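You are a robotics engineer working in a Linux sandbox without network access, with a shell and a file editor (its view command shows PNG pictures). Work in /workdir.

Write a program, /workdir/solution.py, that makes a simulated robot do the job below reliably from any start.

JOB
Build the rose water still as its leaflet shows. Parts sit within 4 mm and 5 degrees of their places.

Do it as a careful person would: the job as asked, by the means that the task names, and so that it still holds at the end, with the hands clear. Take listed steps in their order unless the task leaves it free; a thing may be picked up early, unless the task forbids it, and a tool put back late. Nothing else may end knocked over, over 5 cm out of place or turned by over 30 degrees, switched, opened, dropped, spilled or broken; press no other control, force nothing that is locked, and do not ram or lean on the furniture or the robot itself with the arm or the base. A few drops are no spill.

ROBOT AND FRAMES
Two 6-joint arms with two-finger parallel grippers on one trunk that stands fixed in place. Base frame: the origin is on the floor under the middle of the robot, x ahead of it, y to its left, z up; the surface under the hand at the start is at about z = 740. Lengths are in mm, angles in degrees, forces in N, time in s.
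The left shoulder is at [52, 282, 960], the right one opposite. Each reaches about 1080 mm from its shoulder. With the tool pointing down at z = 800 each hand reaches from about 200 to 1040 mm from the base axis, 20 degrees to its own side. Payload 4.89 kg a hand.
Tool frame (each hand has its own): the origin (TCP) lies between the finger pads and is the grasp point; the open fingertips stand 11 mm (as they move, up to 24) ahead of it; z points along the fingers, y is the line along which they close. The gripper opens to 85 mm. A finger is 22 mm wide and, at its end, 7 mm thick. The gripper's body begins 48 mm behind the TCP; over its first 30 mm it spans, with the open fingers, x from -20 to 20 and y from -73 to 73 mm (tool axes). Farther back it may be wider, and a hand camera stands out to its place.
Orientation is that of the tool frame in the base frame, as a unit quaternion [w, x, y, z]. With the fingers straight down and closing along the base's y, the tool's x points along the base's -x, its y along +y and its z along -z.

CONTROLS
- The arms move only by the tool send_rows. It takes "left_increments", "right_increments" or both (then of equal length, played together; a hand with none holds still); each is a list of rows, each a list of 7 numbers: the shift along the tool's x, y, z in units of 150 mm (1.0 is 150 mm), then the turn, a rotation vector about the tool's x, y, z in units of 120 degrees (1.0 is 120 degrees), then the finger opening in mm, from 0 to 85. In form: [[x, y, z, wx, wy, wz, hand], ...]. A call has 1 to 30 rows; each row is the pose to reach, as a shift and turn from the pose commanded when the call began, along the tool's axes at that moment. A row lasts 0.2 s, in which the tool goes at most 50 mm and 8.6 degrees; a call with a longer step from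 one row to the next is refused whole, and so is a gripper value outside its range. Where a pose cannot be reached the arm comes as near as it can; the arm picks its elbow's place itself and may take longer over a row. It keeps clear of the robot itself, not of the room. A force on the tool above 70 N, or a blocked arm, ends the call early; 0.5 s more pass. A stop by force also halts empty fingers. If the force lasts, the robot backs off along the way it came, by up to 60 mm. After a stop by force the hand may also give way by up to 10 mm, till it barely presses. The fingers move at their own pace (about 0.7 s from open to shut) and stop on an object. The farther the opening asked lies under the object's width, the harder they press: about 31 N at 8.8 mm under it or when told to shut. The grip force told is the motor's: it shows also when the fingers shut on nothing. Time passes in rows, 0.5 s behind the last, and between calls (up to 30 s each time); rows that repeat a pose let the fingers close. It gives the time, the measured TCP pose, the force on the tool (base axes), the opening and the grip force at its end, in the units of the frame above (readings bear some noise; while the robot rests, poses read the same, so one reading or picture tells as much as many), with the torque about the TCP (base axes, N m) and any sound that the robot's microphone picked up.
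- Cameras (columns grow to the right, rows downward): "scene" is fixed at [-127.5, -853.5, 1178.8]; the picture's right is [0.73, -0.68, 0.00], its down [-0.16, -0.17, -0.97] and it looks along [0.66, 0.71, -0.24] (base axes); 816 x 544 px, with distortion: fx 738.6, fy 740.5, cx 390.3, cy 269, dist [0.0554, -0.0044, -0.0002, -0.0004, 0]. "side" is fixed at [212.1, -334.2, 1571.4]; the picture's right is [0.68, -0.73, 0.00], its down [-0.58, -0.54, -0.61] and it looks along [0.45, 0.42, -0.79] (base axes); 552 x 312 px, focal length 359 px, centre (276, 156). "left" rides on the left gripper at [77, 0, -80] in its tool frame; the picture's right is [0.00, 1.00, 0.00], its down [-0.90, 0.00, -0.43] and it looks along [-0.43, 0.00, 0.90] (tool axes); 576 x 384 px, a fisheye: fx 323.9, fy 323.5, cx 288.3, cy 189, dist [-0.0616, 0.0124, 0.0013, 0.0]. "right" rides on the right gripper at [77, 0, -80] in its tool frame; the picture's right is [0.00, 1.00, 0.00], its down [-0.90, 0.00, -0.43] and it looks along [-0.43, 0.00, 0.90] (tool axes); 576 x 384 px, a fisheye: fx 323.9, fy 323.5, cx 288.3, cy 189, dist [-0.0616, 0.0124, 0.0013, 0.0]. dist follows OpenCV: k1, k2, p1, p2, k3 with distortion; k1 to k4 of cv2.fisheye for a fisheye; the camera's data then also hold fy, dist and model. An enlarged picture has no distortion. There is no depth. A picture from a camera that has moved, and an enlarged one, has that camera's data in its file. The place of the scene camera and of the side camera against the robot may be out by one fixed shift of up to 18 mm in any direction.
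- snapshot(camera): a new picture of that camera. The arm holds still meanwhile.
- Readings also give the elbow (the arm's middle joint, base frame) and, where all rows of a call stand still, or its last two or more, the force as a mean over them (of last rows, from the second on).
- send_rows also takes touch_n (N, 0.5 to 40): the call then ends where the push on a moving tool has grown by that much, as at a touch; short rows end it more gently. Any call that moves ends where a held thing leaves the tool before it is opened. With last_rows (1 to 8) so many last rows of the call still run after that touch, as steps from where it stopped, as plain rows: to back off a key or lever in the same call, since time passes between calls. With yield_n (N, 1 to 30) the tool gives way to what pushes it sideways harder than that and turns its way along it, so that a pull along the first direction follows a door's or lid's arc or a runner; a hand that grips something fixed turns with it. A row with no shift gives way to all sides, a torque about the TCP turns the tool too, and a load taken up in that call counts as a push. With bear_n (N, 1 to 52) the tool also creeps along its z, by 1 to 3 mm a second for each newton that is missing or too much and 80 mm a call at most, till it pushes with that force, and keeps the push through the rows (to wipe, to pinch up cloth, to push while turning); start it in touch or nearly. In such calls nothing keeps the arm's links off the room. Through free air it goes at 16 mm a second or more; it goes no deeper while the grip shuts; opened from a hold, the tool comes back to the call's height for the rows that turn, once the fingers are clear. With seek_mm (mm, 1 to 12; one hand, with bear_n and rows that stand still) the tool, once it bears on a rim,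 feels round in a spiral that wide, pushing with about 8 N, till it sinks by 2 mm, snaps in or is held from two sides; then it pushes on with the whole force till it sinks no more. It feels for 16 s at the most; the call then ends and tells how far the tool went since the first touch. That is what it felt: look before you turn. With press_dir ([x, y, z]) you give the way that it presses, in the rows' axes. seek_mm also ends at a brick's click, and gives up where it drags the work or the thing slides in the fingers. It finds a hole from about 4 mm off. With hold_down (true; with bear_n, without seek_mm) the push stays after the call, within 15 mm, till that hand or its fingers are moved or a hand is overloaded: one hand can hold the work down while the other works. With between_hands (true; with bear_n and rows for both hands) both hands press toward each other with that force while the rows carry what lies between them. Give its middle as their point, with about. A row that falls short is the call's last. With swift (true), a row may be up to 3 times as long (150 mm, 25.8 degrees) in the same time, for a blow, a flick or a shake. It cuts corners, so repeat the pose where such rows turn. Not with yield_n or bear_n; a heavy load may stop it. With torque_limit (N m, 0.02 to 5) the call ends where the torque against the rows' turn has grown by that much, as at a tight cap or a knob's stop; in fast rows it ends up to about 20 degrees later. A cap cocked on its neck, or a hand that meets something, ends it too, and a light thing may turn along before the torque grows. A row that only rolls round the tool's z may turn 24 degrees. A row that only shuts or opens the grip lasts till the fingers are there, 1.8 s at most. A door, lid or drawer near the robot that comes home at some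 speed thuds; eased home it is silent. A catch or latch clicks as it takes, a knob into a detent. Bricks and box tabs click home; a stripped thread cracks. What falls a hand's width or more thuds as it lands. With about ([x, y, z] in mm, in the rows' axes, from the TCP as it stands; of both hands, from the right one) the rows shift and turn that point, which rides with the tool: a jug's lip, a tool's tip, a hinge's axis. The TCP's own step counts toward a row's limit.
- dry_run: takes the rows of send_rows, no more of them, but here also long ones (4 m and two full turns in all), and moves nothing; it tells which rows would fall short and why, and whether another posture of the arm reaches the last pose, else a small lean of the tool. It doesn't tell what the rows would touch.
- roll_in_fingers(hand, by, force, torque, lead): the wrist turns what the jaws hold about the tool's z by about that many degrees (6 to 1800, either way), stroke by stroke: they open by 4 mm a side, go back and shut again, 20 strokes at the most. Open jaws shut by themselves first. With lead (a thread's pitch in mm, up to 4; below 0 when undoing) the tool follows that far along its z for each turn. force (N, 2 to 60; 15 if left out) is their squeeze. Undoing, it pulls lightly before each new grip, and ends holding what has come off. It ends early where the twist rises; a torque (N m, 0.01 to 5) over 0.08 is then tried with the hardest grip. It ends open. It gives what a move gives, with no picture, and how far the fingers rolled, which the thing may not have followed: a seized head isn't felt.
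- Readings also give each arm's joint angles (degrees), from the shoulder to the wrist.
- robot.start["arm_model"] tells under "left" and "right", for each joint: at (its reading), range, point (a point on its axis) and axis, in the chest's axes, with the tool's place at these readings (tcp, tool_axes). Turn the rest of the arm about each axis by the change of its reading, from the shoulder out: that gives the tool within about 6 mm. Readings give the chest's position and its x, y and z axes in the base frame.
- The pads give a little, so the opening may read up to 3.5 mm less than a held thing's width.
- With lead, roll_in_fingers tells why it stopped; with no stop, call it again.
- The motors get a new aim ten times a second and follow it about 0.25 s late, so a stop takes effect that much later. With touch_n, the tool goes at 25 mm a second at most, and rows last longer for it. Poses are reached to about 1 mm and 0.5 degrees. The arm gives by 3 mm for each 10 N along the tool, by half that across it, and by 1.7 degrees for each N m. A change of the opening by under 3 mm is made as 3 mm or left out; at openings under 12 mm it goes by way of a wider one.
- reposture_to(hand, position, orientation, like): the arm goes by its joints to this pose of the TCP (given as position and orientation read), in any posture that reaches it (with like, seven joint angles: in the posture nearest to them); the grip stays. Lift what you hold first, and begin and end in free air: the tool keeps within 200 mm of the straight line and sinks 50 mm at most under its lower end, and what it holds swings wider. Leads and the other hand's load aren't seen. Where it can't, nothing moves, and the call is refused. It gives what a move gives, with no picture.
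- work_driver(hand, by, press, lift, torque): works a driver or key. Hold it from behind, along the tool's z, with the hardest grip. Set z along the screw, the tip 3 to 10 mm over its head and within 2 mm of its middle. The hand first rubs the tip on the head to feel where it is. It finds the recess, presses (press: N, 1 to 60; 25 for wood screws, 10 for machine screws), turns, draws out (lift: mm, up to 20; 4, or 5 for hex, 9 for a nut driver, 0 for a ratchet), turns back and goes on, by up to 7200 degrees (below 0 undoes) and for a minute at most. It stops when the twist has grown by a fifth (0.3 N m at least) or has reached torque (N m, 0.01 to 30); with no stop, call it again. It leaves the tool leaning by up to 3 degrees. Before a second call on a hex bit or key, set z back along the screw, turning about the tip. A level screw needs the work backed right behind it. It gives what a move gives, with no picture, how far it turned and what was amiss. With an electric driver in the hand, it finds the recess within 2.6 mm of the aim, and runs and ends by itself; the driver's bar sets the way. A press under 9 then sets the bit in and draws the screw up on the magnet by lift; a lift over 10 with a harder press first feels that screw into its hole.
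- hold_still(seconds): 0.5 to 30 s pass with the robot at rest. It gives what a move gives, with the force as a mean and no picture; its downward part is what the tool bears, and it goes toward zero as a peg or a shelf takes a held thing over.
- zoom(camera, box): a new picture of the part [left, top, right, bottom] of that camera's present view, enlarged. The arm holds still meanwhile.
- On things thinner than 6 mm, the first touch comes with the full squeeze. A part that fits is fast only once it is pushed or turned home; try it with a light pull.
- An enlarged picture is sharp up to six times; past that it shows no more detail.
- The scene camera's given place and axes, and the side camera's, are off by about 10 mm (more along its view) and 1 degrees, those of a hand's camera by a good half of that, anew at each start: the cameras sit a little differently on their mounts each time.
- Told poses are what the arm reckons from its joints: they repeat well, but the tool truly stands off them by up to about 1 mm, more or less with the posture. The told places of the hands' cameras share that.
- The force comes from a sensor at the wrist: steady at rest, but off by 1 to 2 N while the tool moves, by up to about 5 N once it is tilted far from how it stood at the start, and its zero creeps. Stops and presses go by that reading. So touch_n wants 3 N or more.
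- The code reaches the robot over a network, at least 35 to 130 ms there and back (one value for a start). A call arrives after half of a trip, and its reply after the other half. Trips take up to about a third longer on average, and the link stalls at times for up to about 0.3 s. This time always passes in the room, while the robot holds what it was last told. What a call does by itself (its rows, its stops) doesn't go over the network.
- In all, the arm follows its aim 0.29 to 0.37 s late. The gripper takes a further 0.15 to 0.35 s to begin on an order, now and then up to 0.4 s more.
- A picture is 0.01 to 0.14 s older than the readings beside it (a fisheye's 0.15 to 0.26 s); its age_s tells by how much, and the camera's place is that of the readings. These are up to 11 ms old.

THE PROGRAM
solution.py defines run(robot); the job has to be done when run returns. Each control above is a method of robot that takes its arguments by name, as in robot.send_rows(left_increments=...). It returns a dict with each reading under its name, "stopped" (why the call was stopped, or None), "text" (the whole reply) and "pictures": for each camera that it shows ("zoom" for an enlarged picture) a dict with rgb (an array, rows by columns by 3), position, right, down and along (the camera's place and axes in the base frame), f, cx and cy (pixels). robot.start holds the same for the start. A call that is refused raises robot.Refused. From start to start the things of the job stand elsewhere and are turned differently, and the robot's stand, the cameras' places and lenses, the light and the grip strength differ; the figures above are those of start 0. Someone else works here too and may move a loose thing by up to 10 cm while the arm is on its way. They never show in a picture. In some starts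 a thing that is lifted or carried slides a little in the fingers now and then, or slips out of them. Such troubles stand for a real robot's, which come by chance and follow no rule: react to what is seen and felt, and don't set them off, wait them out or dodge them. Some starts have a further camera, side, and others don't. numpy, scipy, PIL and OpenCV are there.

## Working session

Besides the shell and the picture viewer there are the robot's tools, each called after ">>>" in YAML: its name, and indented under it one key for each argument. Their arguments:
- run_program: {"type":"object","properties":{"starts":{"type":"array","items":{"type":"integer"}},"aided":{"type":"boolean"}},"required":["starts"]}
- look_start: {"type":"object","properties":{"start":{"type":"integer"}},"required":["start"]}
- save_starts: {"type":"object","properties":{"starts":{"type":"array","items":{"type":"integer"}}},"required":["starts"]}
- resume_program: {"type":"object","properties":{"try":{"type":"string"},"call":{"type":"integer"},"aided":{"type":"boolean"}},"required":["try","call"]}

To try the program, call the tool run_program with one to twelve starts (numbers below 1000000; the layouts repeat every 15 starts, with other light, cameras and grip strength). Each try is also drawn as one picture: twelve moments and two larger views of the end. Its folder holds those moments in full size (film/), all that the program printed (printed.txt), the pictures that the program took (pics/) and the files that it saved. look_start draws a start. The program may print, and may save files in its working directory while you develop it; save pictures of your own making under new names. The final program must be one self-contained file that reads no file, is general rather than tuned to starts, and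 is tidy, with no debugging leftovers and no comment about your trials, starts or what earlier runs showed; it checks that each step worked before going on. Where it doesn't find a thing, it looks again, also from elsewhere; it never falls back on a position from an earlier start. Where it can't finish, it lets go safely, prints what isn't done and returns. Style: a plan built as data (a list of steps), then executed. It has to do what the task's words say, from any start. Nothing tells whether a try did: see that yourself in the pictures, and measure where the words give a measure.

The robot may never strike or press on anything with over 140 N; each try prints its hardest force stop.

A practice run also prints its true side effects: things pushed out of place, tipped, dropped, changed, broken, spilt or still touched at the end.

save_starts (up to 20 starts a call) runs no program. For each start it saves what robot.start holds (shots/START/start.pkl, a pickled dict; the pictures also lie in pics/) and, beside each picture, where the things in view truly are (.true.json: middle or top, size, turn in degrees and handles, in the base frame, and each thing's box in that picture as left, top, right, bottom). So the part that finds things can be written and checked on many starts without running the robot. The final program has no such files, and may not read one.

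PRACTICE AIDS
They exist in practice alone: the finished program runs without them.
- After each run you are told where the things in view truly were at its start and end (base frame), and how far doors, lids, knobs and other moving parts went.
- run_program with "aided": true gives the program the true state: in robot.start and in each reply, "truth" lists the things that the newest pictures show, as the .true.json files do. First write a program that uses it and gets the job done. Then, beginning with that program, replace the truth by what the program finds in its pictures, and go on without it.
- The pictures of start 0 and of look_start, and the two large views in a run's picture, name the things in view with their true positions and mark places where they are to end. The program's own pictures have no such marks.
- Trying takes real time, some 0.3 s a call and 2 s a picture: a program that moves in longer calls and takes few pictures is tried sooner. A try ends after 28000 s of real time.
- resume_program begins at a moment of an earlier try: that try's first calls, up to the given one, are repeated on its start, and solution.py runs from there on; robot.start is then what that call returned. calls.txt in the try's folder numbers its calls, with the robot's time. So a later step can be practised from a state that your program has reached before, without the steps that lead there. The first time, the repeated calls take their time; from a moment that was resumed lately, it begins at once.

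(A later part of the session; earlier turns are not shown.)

```bash
cd /workdir && cat src/d_shapes.py src/e_kit.py
```

```text
# ---------------------------------------------------------------------------------------------------- solids

MATERIALS = ["copper", "brass", "wood", "pink", "teal", "dark", "steel", "glass", "mesh", "paper"]
SOFT = "soft"


def spaced(length, spacing):
    """Evenly spaced shares of a length, each in the middle of its stretch."""
    count = max(int(np.ceil(length / spacing)), 1)
    return (np.arange(count) + 0.5) / count


def around(radius, spacing, least=8):
    angles = 2 * np.pi * spaced(max(2 * np.pi * radius, least * spacing), spacing)
    return np.stack([np.cos(angles), np.sin(angles), 0 * angles], axis=1)


class Lathe:
    """A body of revolution. Its profile (r, z) runs counter-clockwise. A corner marked SOFT shows only as a contour."""

    def __init__(self, material, profile, frame=np.eye(4)):
        self.material, self.frame = material, frame
        self.corners = np.array([corner[:2] for corner in profile], float)
        self.sides = np.diff(self.corners, axis=0)
        self.normals = unit(self.sides[:, ::-1] * [1, -1])
        rings, sharp = [np.zeros((4, 0, 3))], []
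        for i, (radius, height) in enumerate(self.corners[1:-1]):
            out = around(radius, 3.0, 16)
            rings.append([out * radius + height * UP, np.cross(UP, out)] +
                         [out * normal[0] + normal[1] * UP for normal in self.normals[i:i + 2]])
            sharp += [len(profile[i + 1]) == 2] * len(out)
        self.rings, self.sharp = np.concatenate(rings, axis=1), np.array(sharp, bool)

    def edges(self, eye):
        """Points, tangents and normals of the creases and of the contour seen from the eye."""
        points, tangents, below, above = self.rings
        grazed = np.sum(below * (eye - points), axis=1) * np.sum(above * (eye - points), axis=1) < 0
        found = [np.array([points, tangents, unit(below + above)])[:, self.sharp | grazed]]
        for corner, side, normal in zip(self.corners, self.sides, self.normals):
            cosine = (normal @ corner - normal[1] * eye[2]) / (normal[0] * np.hypot(*eye[:2]) + 1e-9)
            if abs(cosine) < 1 and normal[0] > 0:
                for angle in np.arctan2(eye[1], eye[0]) + np.arccos(cosine) * np.array([-1, 1]):
                    plane = np.array([[np.cos(angle), np.sin(angle), 0], UP])
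                    points = (corner + spaced(np.linalg.norm(side), 3.0)[:, None] * side) @ plane
                    found.append(np.broadcast_arrays(points, unit(side) @ plane, normal @ plane))
        return np.concatenate(found, axis=1)

    def skin(self, spacing):
        """Points and normals all over the surface."""
        rings = []
        for corner, side, normal in zip(self.corners, self.sides, self.normals):
            for radius, height in corner + spaced(np.linalg.norm(side), spacing)[:, None] * side:
                out = around(radius, spacing, 4)
                rings.append([out * radius + height * UP, out * normal[0] + normal[1] * UP])
        return np.concatenate(rings, axis=1)

    def hides(self, points, eye):
        """Which points have this body between them and the eye."""
        ray = (eye - points)[:, None]
        rise = np.where(np.abs(ray[..., 2]) < 1e-3, 1e-3, ray[..., 2])
        first, rate = (self.corners[:-1, 1] - points[:, 2:]) / rise, self.sides[:, 1] / rise
        at, way = points[:, None, :2] + first[..., None] * ray[..., :2], rate[..., None] * ray[..., :2]
        a = np.sum(way * way, axis=2) - self.sides[:, 0] ** 2 + 1e-9
        b = np.sum(at * way, axis=2) - self.corners[:-1, 0] * self.sides[:, 0]
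        square = b * b - a * (np.sum(at * at, axis=2) - self.corners[:-1, 0] ** 2)
        share = (np.multiply.outer([-1, 1], np.sqrt(np.maximum(square, 0))) - b) / a
        far = first + share * rate
        return np.any((square > 0) & (share >= 0) & (share <= 1) & (far > 0) & (far < 1), axis=(0, 2))


class Slab:
    """A box from one corner to the opposite one. Its edges stop short of rounded corners."""

    def __init__(self, material, low, high, frame=np.eye(4), rounding=0.0, edged=True):
        self.material = material
        self.frame, self.half = frame @ pose(np.add(low, high) / 2), np.abs(np.subtract(high, low)) / 2
        lines = [np.zeros((3, 0, 3))]
        for axis, signs in itertools.product(range(3), itertools.product((-1, 1), repeat=2)):
            length, out = 2 * (self.half[axis] - rounding), np.insert(signs, axis, 0)
            if edged and length > 0:
                along = np.eye(3)[axis]
                points = out * self.half + (spaced(length, 3 + length / 60)[:, None] - 0.5) * length * along
                lines.append(np.broadcast_arrays(points, along, unit(out)))
        self.creases = np.concatenate(lines, axis=1)

    def edges(self, eye):
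        return self.creases

    def lattice(self, half, spacing):
        rows = [np.linspace(-size, size, int(np.ceil(2 * size / spacing)) + 1) for size in half]
        return np.stack(np.meshgrid(*rows), axis=-1).reshape(-1, 3)

    def skin(self, spacing):
        faces = []
        for normal in np.vstack([np.eye(3), -np.eye(3)]):
            points = self.lattice(np.maximum(self.half - 1, 0) * (1 - np.abs(normal)), spacing) + normal * self.half
            faces.append(np.broadcast_arrays(points, normal))
        return np.concatenate(faces, axis=1)

    def balls(self):
        """Rows of centre and radius of balls that fill the box."""
        radius = self.half.min()
        centres = carry(self.frame, self.lattice(self.half - radius, max(1.2 * radius, 6.0)))
        return np.column_stack([centres, np.full(len(centres), radius)])

    def hides(self, points, eye):
        ray = eye - points + 1e-9
        near, far = (-self.half - points) / ray, (self.half - points) / ray
        return np.maximum(np.minimum(near, far).max(axis=1), 0) < np.minimum(np.maximum(near, far).min(axis=1), 1)


def pipe(material, radius, path):
    """Cylinders along a path of points (x, z)."""
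    path = np.insert(np.array(path, float), 1, 0, axis=1)
    return [Lathe(material, [(radius, 0), (radius, np.linalg.norm(end - start))],
                  frame_from(start, end - start, [0, 1, 0])) for start, end in zip(path, path[1:])]


def hoop(material, radius, height, frame=np.eye(4)):
    """A circle that shows on a surface, such as the rim of a hole."""
    return Lathe(material, [(radius, height - 0.05), (radius, height), (radius - 0.05, height)], frame)


class Shape:
    """Solids that move as one."""

    def __init__(self, solids, spacing=3.0):
        self.solids = solids
        self.points, self.normals, self.materials = self.skin(spacing)
        low, high = self.points.min(axis=0), self.points.max(axis=0)
        self.middle = (low + high) / 2
        self.radius = np.linalg.norm(self.points - self.middle, axis=1).max() + 2
        self.hulls = [carry(solid.frame, solid.skin(12.0)[0]) for solid in solids]

    @staticmethod
    def gather(solids, parts):
        return [np.concatenate([carry(solid.frame, part[i]) if i == 0 else part[i] @ solid.frame[:3, :3].T
                                for solid, part in zip(solids, parts)]) for i in range(len(parts[0]))]

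    def skin(self, spacing):
        parts = [solid.skin(spacing) for solid in self.solids]
        materials = [np.full(part.shape[1], MATERIALS.index(solid.material)) for solid, part in zip(self.solids, parts)]
        return self.gather(self.solids, parts) + [np.concatenate(materials)]

    def edges(self, eye):
        return self.gather(self.solids, [solid.edges(carry(inverse(solid.frame), [eye])[0]) for solid in self.solids])

    def hides(self, points, eye):
        ray = unit(eye - points)
        miss = self.middle - points
        miss = miss - np.maximum(np.sum(miss * ray, axis=1), 0)[:, None] * ray
        hidden, open_ = np.zeros(len(points), bool), np.flatnonzero(np.linalg.norm(miss, axis=1) < self.radius)
        for solid in self.solids:
            if len(open_) and solid.material != "glass":
                back = inverse(solid.frame)
                hit = solid.hides(carry(back, points[open_]), carry(back, [eye])[0])
                hidden[open_[hit]], open_ = True, open_[~hit]
        return hidden


# ---------------------------------------------------------------------------------------------------- the hand

def fingertip(opening):
    """How far the fingertips stand ahead of the TCP."""
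    return np.sqrt(57.5 ** 2 - (opening / 2 - 5.7) ** 2) - 33


def link(start, end, half_width, radius, frame):
    """A bar of the finger mechanism between two points (y, z)."""
    start, end = np.array([0, *start]), np.array([0, *end])
    return Slab("dark", (-radius, -half_width, -radius), (radius, half_width, np.linalg.norm(end - start) + radius),
                frame @ frame_from(start, end - start, [1, 0, 0]), edged=False)


@functools.lru_cache(maxsize=64)
def gripper(opening):
    """The fingers and the palm in the tool frame. Only the pads show edges."""
    gap, tip = opening / 2, fingertip(opening)
    crank = np.array([55, -63.5]) + np.array([7, -23.5]) * opening / 85
    solids = [Slab("dark", (-30, -38, -95), (30, 38, -64), edged=False)]
    for side in spin(0), spin(180):
        solids += [Slab("dark", (-11, gap, tip - 37.5), (11, gap + 7, tip), side, rounding=5.0),
                   Slab("dark", (-8, gap + 1, tip - 42), (8, gap + 13.5, tip - 6), side, edged=False),
                   link((gap + 7.5, tip - 44.5), (gap + 25.5, tip - 51), 14, 6.5, side),
                   link((13.2, -77.5), (gap + 7.5, tip - 44.5), 19.5, 6.0, side),
                   link((gap + 25.5, tip - 51), crank, 14, 6.5, side),
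                   link((31, -93), crank, 14, 7.0, side)]
    return Shape(solids, spacing=20.0)


CAMERA = np.array([77.0, 0.0, -80.0])
WRIST_BALLS = [(0, 0, -105, 44), (0, 0, -135, 44), (0, 0, -165, 44), (0, 0, -200, 48), (0, 0, -242, 55),
               (0, 0, -275, 50), (81, 0, -89, 25), (58, 0, -105, 18)]
LINK_RADIUS = 68.0


@functools.lru_cache(maxsize=64)
def hand_balls(opening):
    return np.vstack([solid.balls() for solid in gripper(opening).solids] + [WRIST_BALLS])


# ---------------------------------------------------------------------------------------------------- the kit

BURNER, RING = pose((-62, 0, 0)), pose((68, 0, 0))
RISER, OUTLET = pose((-65, 0, 0)), pose((65, 0, 0))
PLATE_TOP = 14
PLATE = Slab("teal", (-125, -65, 2), (125, 65, PLATE_TOP), rounding=3.0)


def socket(height):
    """The profile of a neck that takes an end of the swan neck."""
    return [(11.4, height), (9.1, height), (7.3, height - 2), (7.3, height - 15, SOFT), (0, height - 15)]


def mouth(height):
    """The profile of the wide mouth of the boiler and of the column."""
    return [(28.4, height), (27.5, height, SOFT), (25.8, height - 2)]


def foot(radius, height=0):
    return [(radius - 1, height, SOFT), (radius, height + 1, SOFT)]


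def leaflet_solids():
    face = pose((0, -97, 0), turn([60.3, 0, 0]))
    lines = [((u - 1.2, 13, 0), (u + 1.2, 274, 0.1)) for u in range(-200, 201, 100)]
    lines += [((-200, v - 1.2, 0), (200, v + 1.2, 0.1)) for v in (13, 100, 187, 274)]
    return [Slab("paper", (-210, 4, -3), (210, 305, 0), face),
            Slab("paper", (-210, 0, -3), (210, 270, 0), pose((0, 96, 0), turn([99.5, 0, 0])), edged=False),
            Slab("paper", (107, 29, 0), (195, 76, 0.1), face, rounding=2.0),
            *[Slab("paper", low, high, face, rounding=2.0) for low, high in lines]]


SHAPES = {
    "base": Shape([
        PLATE,
        Lathe("dark", [(52, 14), (52, 36), (46.3, 36), (43.4, 33), (43.4, 28.3), (0, 28.3)], BURNER),
        Lathe("brass", [(26, 14), (25.2, 14), (25.3, 20), (22.4, 20), (20.6, 18), (20.6, 14), (20, 14)], RING),
        *[Lathe("brass", [(6.5, 14), (6.5, 100), (4, 100, SOFT), (4, 114, SOFT), (2.5, 116), (0, 116)], pose((68, y, 0)))
          for y in (-48, 48)]]),
    "boiler": Shape([Lathe("copper", [(0, 0), (41.5, 0, SOFT), (42.8, 1.5, SOFT), (42.8, 35.8), (28.4, 50), *mouth(65),
                                      (25.8, 50, SOFT), (40, 36, SOFT), (40, 3, SOFT), (0, 3)])]),
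    "column": Shape([Lathe("copper", [(19.5, 0), *foot(25.2), (25.2, 8, SOFT), (28.4, 8), *mouth(48), (25.8, 14),
                                      (19.5, 14), (19.5, 0)])]),
    "dome": Shape([Lathe("copper", [(0, 0), *foot(25.2), (25.2, 8, SOFT), (28.4, 8, SOFT), (29.1, 17, SOFT),
                                    (28.3, 26, SOFT), (24.5, 31.5, SOFT), (19, 38, SOFT), (11.4, 43), *socket(58)])]),
    "basket": Shape([Lathe("mesh", [(0, 0), *foot(24.6), (24.6, 24), (22.8, 24), (22.8, 16)]),
                     Lathe("pink", [(22.8, 16), (0, 16)]),
                     Lathe("mesh", [(2.4, 16), (2.4, 37, SOFT), (7, 37, SOFT), (7, 49, SOFT), (6, 50), (0, 50)])]),
    "flask": Shape([Lathe("glass", [(0, 0), (20, 0, SOFT), (20, 12.5), (20, 28.3), (19.9, 36), (18.1, 36),
                                    (10.5, 45, SOFT), (10.4, 55), (8, 55), (8, 45)])]),
    "funnel": Shape([Lathe("pink", [(4.3, 0), *foot(7.1), (7.1, 12, SOFT), (11, 12, SOFT), (11.2, 14, SOFT), (17, 22),
                                    (17, 30), (14.8, 30), (14.8, 22), (4.3, 13.5, SOFT), (4.3, 0)])]),
    "shelf": Shape([Slab("dark", (-27, -60, 0), (27, 60, 8), rounding=8.0), hoop("dark", 18.6, 8),
                    *[hoop("dark", 4.6, 8, pose((0, y, 0))) for y in (-48, 48)]]),
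    "cup": Shape([Lathe("brass", [(0, 0), *foot(18), (18, 6, SOFT), *foot(28.4, 6), (28.4, 56), (25.7, 56),
                                  (25.7, 10, SOFT), (0, 10)])]),
    "coil": Shape([Lathe("copper", [(0, 0), (3.5, 0, SOFT), (3.5, 20, SOFT), (13, 20, SOFT), (13, 23)]),
                   Lathe("copper", [(19.5, 27), (19.5, 60)]), Lathe("copper", [(19, 61), (14, 61)]),
                   Lathe("copper", [(0, 67), (11.4, 67), *socket(84)])]),
    "neck": Shape([
        Lathe("copper", [(0, -11), (6.8, -11, SOFT), (6.8, 0)], RISER),
        Lathe("brass", [(6.8, 0), (10.4, 0), (10.4, 5), (9, 5)], RISER),
        Lathe("copper", [(9, 5), (9, 35), (5, 35), (3, 33), (3, 10, SOFT), (0, 10)], RISER),
        Lathe("copper", [(0, -19), (6.8, -19, SOFT), (6.8, -8)], OUTLET),
        Lathe("brass", [(6.8, -8), (10.4, -8), (10.4, -3), (5.5, -3)], OUTLET),
        *pipe("copper", 5.6, [(-56, 19.7), (-1.5, 28.3), (62, 22), (65, 17), (65, -3)])]),
    "thermometer": Shape([Lathe("steel", [(0, 0), (1, 0, SOFT), (2.5, 2, SOFT), (2.5, 36, SOFT), (6, 36), (6, 40, SOFT),
                                          (15, 40, SOFT), (16, 41), (16, 51), (15, 52, SOFT), (14, 52), (0, 52)])], 2.0),
    "neck block": Shape([Slab("wood", (-100, -22, 0), (100, 22, 42), rounding=2.0),
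                         Lathe("wood", [(15, 42), (15, 50), (0, 50)], pose((-80, 0, 0)))]),
    "coil block": Shape([Slab("wood", (-55, -22, 0), (55, 22, 42), rounding=2.0)]),
    "shelf rest": Shape([Slab("wood", (-22, -50, 0), (22, 50, 12), edged=False)]),
    "leaflet": Shape(leaflet_solids(), 8.0),
}

ROUND = spin(np.arange(0, 360, 15))
SYMMETRY = {name: ROUND for name in ("boiler", "column", "dome", "basket", "flask", "funnel", "cup", "coil", "thermometer")}
SYMMETRY.update({"shelf": spin(np.array([0, 180])), "neck": spin(np.array([0]))})

Rest = namedtuple("Rest", "frame yaws")


def resting(name, tilt=0, step=360, span=(0, 360), lift=0):
    """A way for a thing to rest on the table, tilted about its x axis, and the turns in which to look for it."""
    tilted = pose(rotation=turn([tilt, 0, 0]))
    lowest = carry(tilted, SHAPES[name].points)[:, 2].min() if tilt else 0
    return Rest(shifted(tilted, (lift - lowest) * UP), np.arange(*span, step))


# How the things are laid out, and how else a part may come to lie.
LAID_OUT = {name: resting(name) for name in ("boiler", "column", "dome", "basket", "flask", "funnel", "cup")}
LAID_OUT.update({
    "base": resting("base", step=10),
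    "leaflet": resting("leaflet", step=5, span=(-135, -44)),
    "neck": resting("neck", step=10, lift=50),
    "coil": resting("coil", lift=22),
    "shelf": resting("shelf", step=10, span=(0, 180), lift=12),
    "thermometer": resting("thermometer", 71, step=20)})
FALLEN = {name: [resting(name, tilt, step=360 if tilt == 180 else 20) for tilt in tilts] for name, tilts in {
    "boiler": [90], "column": [90, 180], "dome": [90, 116], "basket": [90], "flask": [90], "funnel": [66, 180],
    "cup": [90, 180], "coil": [90], "neck": [90, -90], "thermometer": [180]}.items()}
FALLEN["shelf"] = [resting("shelf", step=10, span=(0, 180))]

# What some parts are laid out on: the stand, where the part sits on it, and how the stand may be turned under it.
STANDS = {"neck": ("neck block", (-15, 0, 50), [0]), "shelf": ("shelf rest", (0, 0, 12), [0]),
          "coil": ("coil block", (-28, 0, 22), range(0, 360, 15))}

Grip = namedtuple("Grip", "tool width cost")
LEANS = 0, 15, -15, 30, -30, 45, -45, 60, -60, 75, -75, 90
PAD_DEPTH = 7.0


def grips(width, low, leans=LEANS, site=np.eye(4), cost=0.0):
    """Grips across the z axis of a site on a part, leaning about the closing line, with the pads' ends at a height."""
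    found = []
    for lean in leans:
        rise = low + 5 + (PAD_DEPTH - 5) * np.cos(np.radians(lean)) + 6 * abs(np.sin(np.radians(lean)))
        tool = site @ pose(rise * UP, turn([0, 180 - lean, 0])) @ pose((PAD_DEPTH - fingertip(width)) * UP)
        found.append(Grip(tool, width, cost + abs(lean) / 100))
    return found


def foot_grips(width, low, height):
    """Grips that take a part of this height when it stands on its head."""
    return grips(width, low, (45, -45, 60, -60), pose(height * UP, turn([180, 0, 0])))


def pipe_grips(x, z, slope, about, leans, cost):
    """Grips from all round on a spot of the swan neck's pipe. Those from the side may be shallow."""
    ways = [(roll, -10) for roll in range(-90, 91, 15)] + [(roll, -4.5) for roll in (-90, -75, 75, 90)]
    return [grip for roll, low in ways for grip in
            grips(11.4, low, leans, pose((x, 0, z), turn([0, -slope, 0]) @ turn([roll, 0, 0])) @ spin(about),
                  cost + abs(roll) / 60 + (low + 10) / 8)]


GRIPS = {
    "boiler": grips(56.8, 51.5),
    "column": grips(56.8, 26) + foot_grips(56.8, 20, 48),
    "dome": grips(22.8, 44.5),
    "basket": grips(14.0, 37.5),
    "flask": grips(20.8, 45.5),
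    "funnel": grips(34.0, 17) + foot_grips(14.2, 19, 30),
    "shelf": grips(54.0, -4, LEANS[:9], spin(90)) + grips(54.0, 2.5, LEANS[:9], spin(90), cost=1.0),
    "cup": grips(56.8, 32) + foot_grips(56.8, 28, 56),
    "coil": grips(22.8, 68.5),
    "neck": (pipe_grips(-5, 27.5, 0, 0, LEANS[:5], 0) + pipe_grips(-5, 27.5, 0, 180, LEANS[:5], 0) +
             pipe_grips(-28, 24.1, 9, 0, (20, 35), 1) + pipe_grips(30, 25.2, -5.7, 180, (20, 35), 1)),
    "thermometer": (grips(32.0, 36, (40, 50, 60, 70)) + grips(32.0, 36, (-40, -55, -70), cost=2.0) +
                    foot_grips(32.0, 2.5, 52)),
}

# The leaflet's steps. The part goes so deep into its seats; then, in each joint, a point of the part lies on a point
# of a thing that is already in place.
Joint = namedtuple("Joint", "point seat seat_point")
Step = namedtuple("Step", "part depth joints")
PLAN = [
    Step("boiler", 8, [Joint((0, 0, 0), "base", (-62, 0, 28))]),
    Step("flask", 6, [Joint((0, 0, 0), "base", (68, 0, 14))]),
    Step("column", 8, [Joint((0, 0, 8), "boiler", (0, 0, 65))]),
    Step("funnel", 12, [Joint((0, 0, 12), "flask", (0, 0, 55))]),
    Step("basket", 37, [Joint((0, 0, 0), "column", (0, 0, 11))]),
    Step("dome", 8, [Joint((0, 0, 8), "column", (0, 0, 48))]),
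    Step("shelf", 16, [Joint((0, -48, 0), "base", (68, -48, 100)), Joint((0, 48, 0), "base", (68, 48, 100))]),
    Step("cup", 6, [Joint((0, 0, 6.7), "shelf", (0, 0, 8))]),
    Step("coil", 20, [Joint((0, 0, 20.3), "cup", (0, 0, 10))]),
    Step("neck", 11, [Joint((-65, 0, 0), "dome", (0, 0, 58)), Joint((65, 0, -8), "coil", (0, 0, 84))]),
    Step("thermometer", 34, [Joint((0, 0, 34), "neck", (-65, 0, 35))]),
]
```

```bash
cd /workdir && cat src/f_view.py src/g_find.py
```

```text
# ---------------------------------------------------------------------------------------------------- pictures

class Packed:
    """An image with values from -limit to limit, kept in whole numbers to save memory."""

    def __init__(self, image, limit=1.0, kind=np.uint8):
        self.zero = np.iinfo(kind).max // 2
        self.scale = np.float32(limit / self.zero)
        self.image = (np.clip(image, -limit, limit) / self.scale + self.zero + 0.5).astype(kind)

    def at(self, pixels):
        """The values at pixel positions (an array of rows by columns by 2)."""
        values = cv2.remap(self.image, pixels.astype(np.float32), None, cv2.INTER_LINEAR, None, cv2.BORDER_REPLICATE)
        return (values.astype(np.float32) - self.zero) * self.scale


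def held(load, tool):
    """A list with the (shape, frame) of a hand's load, if it has one."""
    return [(SHAPES[load.name], tool @ load.frame)] if load else []


class Camera:
    """The geometry of a hand camera's picture, with the hand as it stood and what it held."""

    def __init__(self, picture, arm, load=None):
        self.arm, self.load, self.tool, self.fingers = arm, load, arm.tool, gripper(round(arm.width, 1))
        self.size = np.array(np.shape(picture["rgb"])[1::-1])
        axes = np.column_stack([picture["right"], picture["down"], picture["along"]])
        self.told = pose(picture["position"], Rotation.from_matrix(axes).as_matrix())
        self.focal = np.array([picture["f"], picture.get("fy", picture["f"])])
        self.fisheye = picture["dist"] if picture.get("model") == "fisheye" else None
        self.centre = np.array([picture["cx"], picture["cy"]]) - 0.5

    def at(self, tool):
        """This camera with the hand, as it is now, at another pose."""
        other = copy.copy(self)
        other.told, other.tool = tool @ inverse(self.tool) @ self.told, tool
        other.load, other.fingers = self.arm.load, gripper(round(self.arm.width, 1))
        return other

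    @property
    def own(self):
        return [(self.fingers, self.tool), *held(self.load, self.tool)]

    @property
    def frame(self):
        return self.told @ self.arm.mount

    @property
    def eye(self):
        return self.frame[:3, 3]

    def project(self, points):
        local = carry(inverse(self.frame), points)
        flat = local[..., :2] / np.maximum(local[..., 2:], 1.0)
        if self.fisheye is not None:
            radius = np.maximum(np.linalg.norm(flat, axis=-1, keepdims=True), 1e-9)
            angle = np.arctan(radius)
            flat = flat / radius * angle * np.polyval([*self.fisheye[::-1], 1], angle ** 2)
        return np.where(local[..., 2:] > 1, flat * self.focal + self.centre, -1000)

    def holds(self, at, border=3):
        return np.all((at > border) & (at < self.size - 1 - border), axis=-1)

    def sees(self, points, blockers):
        """Which points lie in the picture with neither the hand nor a (shape, frame) in front of them."""
        seen = self.holds(self.project(points))
        for shape, frame in [*self.own, *blockers]:
            if seen.any():
                back = inverse(frame)
                seen[seen] = ~shape.hides(carry(back, points[seen]), carry(back, [self.eye])[0])
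        return seen

    def outline(self, shape, frame, others):
        """Points and tangents of the edges of a shape that show in this view."""
        points, tangents, normals = shape.edges(carry(inverse(frame), [self.eye])[0])
        seen = self.sees(carry(frame, points + 0.4 * normals), [(shape, frame), *others])
        return carry(frame, points[seen]), tangents[seen] @ frame[:3, :3].T


class View(Camera):
    """A picture, kept as the slopes of its brightness."""

    def __init__(self, picture, arm, load=None):
        super().__init__(picture, arm, load)
        light = cv2.GaussianBlur(np.asarray(picture["rgb"], np.float32), (0, 0), 0.8)
        level = cv2.GaussianBlur(light.mean(axis=2), (0, 0), 8)[..., None] + 30
        slopes = np.dstack([cv2.Scharr(light, -1, dx, 1 - dx, scale=1 / 32) / level for dx in (1, 0)])
        steepness = np.linalg.norm(slopes, axis=2)
        self.slopes, self.grain = Packed(slopes, 4.0, np.uint16), float(np.percentile(steepness, 35))
        self.study(light, steepness)

    def study(self, light, steepness):
        """Keeps what else is wanted of the picture."""


Trace = namedtuple("Trace", "points gain noise offsets weights")


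def trace(view, shape, frame, others, reach):
    """For each point of a shape's outline: the picture's edges within a reach (mm) across it, and by how many pixels
    the point moves across for each mm along the base's axes."""
    points, tangents = view.outline(shape, frame, others)
    if not len(points):
        return Trace(points, points, np.zeros(0), np.zeros((0, 6)), np.zeros((0, 6)))
    at = view.project(points)
    moves = np.stack([view.project(points + 0.1 * axis) - at for axis in np.eye(3)], axis=2) / 0.1
    along = unit(np.einsum("nij,nj->ni", moves, tangents))
    across = along[:, ::-1] * [1, -1]
    gain = np.einsum("ni,nij->nj", across, moves)
    scale = np.linalg.norm(gain, axis=1)
    span = int(reach * np.median(scale)) + 4
    steps = np.arange(-span, span + 1)
    slopes = view.slopes.at(at[:, None] + steps[:, None] * across[:, None]).reshape(len(at), len(steps), 2, 3)
    steep, askew = (np.linalg.norm(np.einsum("nsjc,nj->nsc", slopes, way), axis=2) for way in (across, along))
    before, here, after = steep[:, :-2], steep[:, 1:-1], steep[:, 2:]
    peak = (here > before) & (here >= after) & (askew[:, 1:-1] < 0.55 * here)
    strength = np.maximum(here - 2 * view.grain, 0) * peak
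    weights = strength / (strength + 0.018)
    offsets = steps[1:-1] + peak * 0.5 * (before - after) / np.minimum(before - 2 * here + after, -1e-9)
    best = np.argsort(-weights * (1.5 - np.abs(offsets) / span), axis=1)[:, :6]
    return Trace(points, gain, np.hypot(0.6, 0.2 * scale), *(np.take_along_axis(a, best, 1) for a in (offsets, weights)))


def joined(traces):
    return Trace(*map(np.concatenate, zip(*traces)))


def leverage(found, pivot):
    """How many pixels each traced point moves for a shift (mm) and a turn (degrees) in the pivot's axes."""
    twist = np.cross(found.points - pivot[:3, 3], found.gain) * np.radians(1)
    return np.hstack([found.gain @ pivot[:3, :3], twist @ pivot[:3, :3]])


def nudge(step, pivot=np.eye(4)):
    return pivot @ pose(step[:3], turn(step[3:])) @ inverse(pivot)


def closeness(found, moved, slack):
    """How well each of the picture's edges agrees with its point once that has moved by so many pixels."""
    width = np.hypot(found.noise, slack * np.linalg.norm(found.gain, axis=1))[:, None]
    return found.weights * np.exp(-0.5 * ((found.offsets - moved[..., None]) / width) ** 2)


def settle(found, lever, spread, gone, step, slacks):
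    """Refines a step so that the outline lies on the picture's edges, mindful of the spread that was expected and of
    the way already gone."""
    for slack in np.repeat(slacks, 3):
        near = closeness(found, lever @ step, slack)
        share = near / (near.sum(axis=1, keepdims=True) + 0.08)
        trust = 0.1 / (found.noise ** 2 + (slack * np.linalg.norm(found.gain, axis=1)) ** 2)
        normal = lever.T @ (lever * (trust * share.sum(axis=1))[:, None]) + np.diag(1 / spread ** 2)
        step = np.linalg.solve(normal, lever.T @ (trust * np.sum(share * found.offsets, axis=1)) - gone / spread ** 2)
    return step


def align(measure, spread, sway, search=True):
    """Finds the step, of about the given spread, that lays outlines on the pictures' edges. measure(step, reach) gives
    the trace and its leverage; sway is how far the outlines may be off (mm). Also tells how well the edges support them."""
    spread = np.maximum(spread, 1e-3)
    gone = np.zeros(len(spread))
    for share in (1, 0.3, 0):
        found, lever = measure(gone, 1 + 2.2 * share * sway)
        if len(lever) < 12:
            return 0 * gone, 0.0, len(lever)
        step, slack = 0 * gone, 0.2 * share * sway
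        if search and share:
            few = np.linspace(0, len(lever) - 1, min(len(lever), 160)).astype(int)
            tries = SCATTER[:int(share * 4 * 6 ** min(np.sum(spread > 0.7), 3.3))] * spread * share
            scores = closeness(Trace(*(part[few] for part in found)), tries @ lever[few].T, slack).max(axis=2).mean(axis=1)
            step = tries[np.argmax(scores - 0.004 * np.sum(((gone + tries) / spread) ** 2, axis=1))]
        step = settle(found, lever, spread, gone, step, [slack, slack / 2])
        gone = gone + step
    return gone, closeness(found, lever @ step, 0.1).max(axis=1).mean(), len(lever)


Fit = namedtuple("Fit", "frame support count")
SCATTER = np.vstack([np.zeros(6), np.random.default_rng(0).normal(size=(1500, 6))])


def fit(shape, frame, views, others, spread, pivot=None, riders=()):
    """Lays a shape, and the (shape, frame) things that ride on it, on the edges in the views. It may move by about the
    spread: three shifts and three turns in the pivot's axes, by default the base's through the shape's middle."""
    pivot = pose(carry(frame, [shape.middle])[0]) if pivot is None else pivot

    def measure(step, reach):
        things = [(thing, nudge(step, pivot) @ at) for thing, at in [(shape, frame), *riders]]
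        found = joined([trace(view, *thing, [*things[:i], *things[i + 1:], *others], reach)
                        for view in views for i, thing in enumerate(things)])
        return found, leverage(found, nudge(step, pivot) @ pivot)

    sway = np.hypot(max(spread[:3]), np.radians(max(spread[3:])) * shape.radius)
    step, support, count = align(measure, spread, sway)
    return Fit(nudge(step, pivot) @ frame, support, count)


def best_fit(shape, frame, views, others, spreads, pivot=None, riders=()):
    """The fit with the least of some growing spreads, unless a greater one suits the edges clearly better."""
    fits = [fit(shape, frame, views, others, spread, pivot, riders) for spread in spreads]
    return fits[np.argmax([found.support - 0.03 * i for i, found in enumerate(fits)])]


def calibrate_on_pads(arm, views):
    """Finds where the camera sits on the hand from where it shows the finger pads."""
    def measure(step, reach):
        arm.mount = nudge(step)
        traces = [trace(view, view.fingers, view.tool, [], reach) for view in views]
        return joined(traces), np.vstack([-leverage(found, view.frame) for found, view in zip(traces, views)])

    arm.mount = nudge(align(measure, (5, 5, 5, 0.1, 0.1, 0.1), 5)[0])


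def calibrate_on_things(arms, views, placed):
    """Refines the cameras' mounts and the frames of (shape, frame) things on the table together, and gives by how much
    the table is higher than was thought."""
    mounts = [arm.mount for arm in arms]
    first = 6 * len(arms) + 1

    def moved(step):
        for i, (arm, mount) in enumerate(zip(arms, mounts)):
            arm.mount = mount @ nudge(step[6 * i:6 * i + 6])
        return [(shape, nudge([x, y, step[first - 1], 0, 0, yaw], pose(frame[:3, 3])) @ frame)
                for (shape, frame), (x, y, yaw) in zip(placed, step[first:].reshape(-1, 3))]

    def measure(step, reach):
        now, traces, levers = moved(step), [], []
        for view in views:
            for i, (shape, frame) in enumerate(now + [(view.fingers, view.tool)]):
                found = trace(view, shape, frame, now[:i] + now[i + 1:], reach)
                lever, camera = np.zeros((len(found.points), len(step))), 6 * arms.index(view.arm)
                lever[:, camera:camera + 6] = -leverage(found, view.frame)
                if i < len(now):
                    own = leverage(found, pose(frame[:3, 3]))
                    lever[:, first - 1], lever[:, first + 3 * i:first + 3 * i + 3] = own[:, 2], own[:, [0, 1, 5]]
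                traces.append(found)
                levers.append(lever)
        return joined(traces), np.vstack(levers)

    step = align(measure, [3, 3, 3, 1, 1, 1] * len(arms) + [2] + [4, 4, 3] * len(placed), 5, search=False)[0]
    return moved(step), step[first - 1]


# ---------------------------------------------------------------------------------------------------- finding things

TABLE = 740.0
AREA = (300.0, -650.0), (1250.0, 750.0)
PITCH = 5.0

# Hue, its tolerance and the least saturation of the coloured materials, against the table's grey.
HUES = {"copper": (324, 14, 0.3), "brass": (283, 16, 0.3), "wood": (306, 8, 0.22), "pink": (18, 18, 0.25),
        "teal": (178, 45, 0.1)}


def ramp(value, low, high):
    return np.clip((value - low) / (high - low), 0, 1)


def blurred(image, sigma):
    return cv2.GaussianBlur(image, (0, 0), sigma)


class Wide(View):
    """A picture of much of the table. Its suits tell, from 0 to 1, how well each pixel suits each material."""

    def study(self, light, steepness):
        light = np.log(light + 8)
        spots = np.stack(np.meshgrid(*np.linspace(*AREA, 50).T, TABLE), axis=-1).reshape(-1, 3)
        columns, rows = self.project(spots[self.sees(spots, [])]).astype(int).T
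        light -= np.median(light[rows, columns] if len(rows) > 20 else light.reshape(-1, 3), axis=0)
        red, blue, bright = light[..., 0] - light[..., 1], light[..., 2] - light[..., 1], light.mean(axis=2)
        hue, saturation = np.degrees(np.arctan2(blue, red)), np.hypot(red, blue)
        suits = {name: ramp(np.abs((hue - middle + 180) % 360 - 180), 1.5 * width, 0.7 * width) *
                 ramp(saturation, 0.5 * least, 1.2 * least) for name, (middle, width, least) in HUES.items()}
        grey, edgy = ramp(saturation, 0.35, 0.18), ramp(steepness - 2.5 * self.grain, 0.008, 0.06)
        bold = np.maximum(1 - grey, ramp(bright, -0.6, -0.8)) * (1 - suits["teal"])
        plain = 1 - cv2.dilate(cv2.morphologyEx(bold, cv2.MORPH_OPEN, np.ones((7, 7))), np.ones((11, 11)))
        suits["wood"] *= ramp(saturation, 0.8, 0.6)
        suits["dark"] = grey * ramp(bright, -0.4, -0.75)
        suits["steel"] = suits["glass"] = ramp(blurred(edgy * plain, 1.5), 0.05, 0.6)
        suits["mesh"] = grey * (0.6 + 0.4 * suits["steel"])
        suits["paper"] = (blurred(bright, 3) - blurred(bright, 10)) / 0.08
        self.suits = Packed(np.dstack([suits[name] for name in MATERIALS]))

    def uncovered(self, placed):
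        """A mask of the pixels that show neither the hand nor one of the (shape, frame) things, but for the plate."""
        mask = np.ones(self.size[::-1], np.float32)
        for shape, frame in [*self.own, *placed]:
            for solid, hull in zip(shape.solids, shape.hulls):
                at = self.project(carry(frame, hull))
                if solid is not PLATE and self.holds(at).any():
                    cv2.fillConvexPoly(mask, cv2.convexHull(at[at[:, 0] > -1000].astype(np.int32)), 0)
        return Packed(cv2.erode(mask, np.ones((7, 7)), borderValue=0))


def nearest(views, frame):
    """The few nearest views that have the frame's origin in the picture."""
    showing = [view for view in views if view.sees(frame[None, :3, 3], [])[0]]
    return sorted(showing, key=lambda view: np.linalg.norm(view.eye - frame[:3, 3]))[:4]


def scattered(points, count):
    """The indices of some of the points that lie far from each other."""
    chosen, gap = [], np.full(len(points), np.inf)
    for _ in range(count):
        chosen.append(np.argmax(gap))
        gap = np.minimum(gap, np.linalg.norm(points - points[chosen[-1]], axis=1))
    return np.array(chosen)


class Evidence:
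    """What several wide views agree on: for level planes over the table, how well each spot suits each material."""

    def __init__(self, views, placed, table, area=AREA):
        self.views, self.placed, self.table = views, placed, table
        self.masks = [view.uncovered(placed) for view in views]
        self.spots = np.stack(np.meshgrid(*[np.arange(low, high, PITCH) for low, high in zip(*area)]), axis=-1)
        self.planes = {}

    def plane(self, height):
        """The summed suitability of each material and the number of views that see each spot."""
        if height not in self.planes:
            points = np.insert(self.spots, 2, self.table + height, axis=2)
            total, count = 0, 0
            for view, mask in zip(self.views, self.masks):
                at = view.project(points)
                seen = mask.at(at)
                total, count = total + view.suits.at(at) * seen[..., None], count + seen
            self.planes[height] = np.abs(np.moveaxis(total, 2, 0)).astype(np.float16, order="C"), count
        return self.planes[height]

    def response(self, points, materials, layer, unseen):
        """For each spot: the mean suitability at the points when they are moved there."""
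        total = 0
        for (x, y, z), material in zip(points, materials):
            suits, count = self.plane(max(round(z / layer), 1) * layer)
            mean = (suits[material].astype(np.float32) + 0.7 * unseen) / (count + 0.7)
            move = np.array([[1, 0, -round(x / PITCH)], [0, 1, -round(y / PITCH)]], np.float32)
            total = total + cv2.warpAffine(mean, move, mean.shape[::-1], flags=cv2.INTER_NEAREST)
        return total / len(points)

    def guesses(self, shape, rest):
        """The frames in which a shape, resting in the given way, suits the evidence best."""
        random, coarse = np.random.default_rng(0), 2 if shape.radius > 200 else 1
        covered = shape.hides(shape.points + 0.5 * shape.normals, carry(inverse(rest.frame), [1e4 * UP])[0])
        tops = np.flatnonzero((shape.normals @ rest.frame[2, :3] > 0.3) & ~covered)
        middle = carry(rest.frame, shape.points[tops]).mean(axis=0) * [1, 1, 0]
        on = carry(rest.frame, shape.points[tops]) - middle
        off = random.choice(on, 2000) + 13 * coarse * random.choice(around(1, 1, 32), 2000)
        off = off[cKDTree(on[:, :2]).query(off[:, :2])[0] > 9 * coarse]
        some, off = scattered(on, 24 * coarse ** 2), off[scattered(off, 20 * coarse)]
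        own, main = shape.materials[tops][some], [np.bincount(shape.materials[tops]).argmax()] * len(off)
        scores = np.array([self.response(carry(spin(yaw), on[some]), own, 8 * coarse, 0.0) -
                           0.7 * self.response(carry(spin(yaw), off), main, 8 * coarse, 0.7) for yaw in rest.yaws])
        peaks = np.argwhere((scores > 0.05) & (scores == ndimage.maximum_filter(scores, (3, 5, 5), mode="wrap")))
        frames = []
        for k, row, column in peaks[np.argsort(-scores[tuple(peaks.T)])][:200]:
            frame = pose([*self.spots[row, column], self.table]) @ spin(rest.yaws[k]) @ pose(-middle) @ rest.frame
            if len(frames) < 10 and sum(apart(shape, frame, other) < 40 for other in frames) < 4:
                frames.append(frame)
        return frames

    def agreement(self, shape, frame):
        """How well the colours suit a shape where the views show it."""
        pick = np.linspace(0, len(shape.points) - 1, 120).astype(int)
        points, values = carry(frame, shape.points[pick] + 0.5 * shape.normals[pick]), []
        for view in nearest(self.views, frame):
            seen = view.sees(points, [(shape, frame), *self.placed])
            values.extend(view.suits.at(view.project(points)[None])[0, np.arange(120), shape.materials[pick]][seen])
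        return np.mean(np.abs(values)) if values else 0.0


def apart(shape, first, second):
    """How far a shape's middle is from one frame to another."""
    return np.linalg.norm(carry(first, [shape.middle]) - carry(second, [shape.middle]))


def overlap(first, second):
    """The share of one (shape, frame) thing's surface that lies within the other's solids."""
    points, inside = carry(inverse(second[1]) @ first[1], first[0].points[::5]), False
    for solid, hull in zip(second[0].solids, second[0].hulls):
        local, corners = carry(inverse(solid.frame), points), carry(inverse(solid.frame), hull)
        inside = inside | np.all((local > corners.min(axis=0) - 1) & (local < corners.max(axis=0) + 1), axis=1)
    return np.mean(inside)


def loose_spread(name, frame, shift, angle):
    """How a thing that rests on the table may be off: the turn of a round one that stands does not count."""
    stands = SYMMETRY.get(name) is ROUND and abs(frame[2, 2]) > 0.99
    return shift, shift, 0, 0, 0, 0 if stands else angle


Find = namedtuple("Find", "quality name frame")


class Scene:
    """What is known of the table: where the things are, which parts are fitted, and what else stands about."""

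    def __init__(self):
        self.table = TABLE
        self.frames, self.laid_out, self.last_seen = {}, {}, {}
        self.fitted = []
        self.clutter = np.zeros((0, 3))
        self.doubt = 0.0

    def placed(self, without=None):
        """The (shape, frame) of the known things but one. With the base, the fitted parts are left out too."""
        left_out = [without, *(self.fitted if without == "base" else [])]
        return [(SHAPES[name], frame) for name, frame in self.frames.items() if name not in left_out]

    def riders(self):
        return [(SHAPES[name], self.frames[name]) for name in self.fitted]

    def goal(self, step):
        """The frame that the step's part has when it is fitted."""
        own = np.array([joint.point for joint in step.joints], float)
        seats = np.array([carry(self.frames[joint.seat], [joint.seat_point])[0] for joint in step.joints])
        yaws = [np.degrees(np.arctan2(*(ends[-1] - ends[0])[1::-1])) for ends in (seats, own)]
        return pose(seats.mean(axis=0)) @ spin(yaws[0] - yaws[1]) @ pose(-own.mean(axis=0))

    def put(self, name, frame):
        """Notes where a thing is. The fitted parts go along with the base."""
        for rider in self.fitted if name == "base" else []:
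            self.frames[rider] = frame @ inverse(self.frames[name]) @ self.frames[rider]
        self.frames[name] = frame

    def forget(self, name):
        self.last_seen[name] = self.frames.pop(name)
        self.fitted = [other for other in self.fitted if other != name]

    def has_room(self, name, frame):
        thing = SHAPES[name], frame
        return all(max(overlap(thing, other), overlap(other, thing)) < 0.35 for other in self.placed(name))

    def guesses(self, evidence, name):
        """Frames in which a thing may be, each with how far it may be off. A part that was lost may lie anyhow."""
        shape, lost = SHAPES[name], name in FALLEN and name in self.last_seen
        for rest in [LAID_OUT[name], *(FALLEN[name] if lost else [])]:
            for frame in evidence.guesses(shape, rest):
                if lost:
                    middle = carry(inverse(self.frames["base"]) @ frame, [shape.middle])[0]
                    frame = shifted(frame, np.all(np.abs(middle[:2]) < PLATE.half[:2]) * PLATE_TOP * UP)
                yield frame, loose_spread(name, frame, 3 + shape.radius / 35, 0.45 * np.ptp(rest.yaws[:2]))

    def finds(self, evidence, names):
        """Where things may be, going by their colours and edges, the most convincing find first."""
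        finds = []
        for name in names:
            for guess, spread in self.guesses(evidence, name):
                views = nearest(evidence.views, guess)
                if len(views) > 1 and self.has_room(name, guess):
                    frame, support, _ = fit(SHAPES[name], guess, views, self.placed(name), spread)
                    finds.append(Find(support * min(evidence.agreement(SHAPES[name], frame) / 0.65, 1), name, frame))
        return sorted(finds, key=lambda find: -find.quality)

    def search(self, views, names, least):
        """Looks for things and takes the most convincing finds that do not stand in each other's way."""
        evidence = Evidence(views, [], self.table)
        for quality, name, frame in self.finds(evidence, [name for name in names if name not in self.frames]):
            if quality > least and name not in self.frames and self.has_room(name, frame):
                self.put(name, frame)

    def calibrate(self, arms, views):
        names = [name for name in self.frames if name != "leaflet"]
        placed, rise = calibrate_on_things(arms, views, [(SHAPES[name], self.frames[name]) for name in names])
        self.table += rise
        self.frames = {name: shifted(frame, rise * UP) for name, frame in self.frames.items()}
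        self.frames.update({name: frame for name, (_, frame) in zip(names, placed)})

    def add_stand(self, views, part):
        """Adds the block or rest under a part, if the part is laid out on one."""
        name, seat, yaws = STANDS[part]
        if part in self.frames and self.frames[part][2, 2] > 0.99:
            guesses = self.frames[part] @ spin(np.array(yaws)) @ pose(-np.array(seat))
            views, spread = nearest(views, guesses[0]), (1, 1, 0, 0, 0, 6 * (len(yaws) > 1))
            if views and abs(guesses[0][2, 3] - self.table) < 4:
                fits = [fit(SHAPES[name], guess, views, self.placed(name), spread) for guess in guesses]
                self.put(name, max(fits, key=lambda found: found.support).frame)

    def map_clutter(self, views):
        """Notes where the views agree that something stands on the table that is none of the known things."""
        evidence, solid, points = Evidence(views, self.placed(), self.table), True, []
        for height in range(16, 90, 12):
            suits, count = evidence.plane(height)
            solid = solid & (count > 1.5) & (suits[:MATERIALS.index("glass")].sum(axis=0) > 0.7 * count)
            solid = ndimage.binary_opening(solid, np.ones((2, 2)))
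            points.append(np.insert(evidence.spots[solid], 2, self.table + height, axis=1))
        self.clutter = np.vstack(points)
        self.clear_clutter()

    def clear_clutter(self):
        """Drops the clutter that the known things account for."""
        known = np.vstack([carry(frame, shape.points) for shape, frame in self.placed()] + [UP])
        self.clutter = self.clutter[cKDTree(known[:, :2]).query(self.clutter[:, :2], distance_upper_bound=40)[0] > 30]
```

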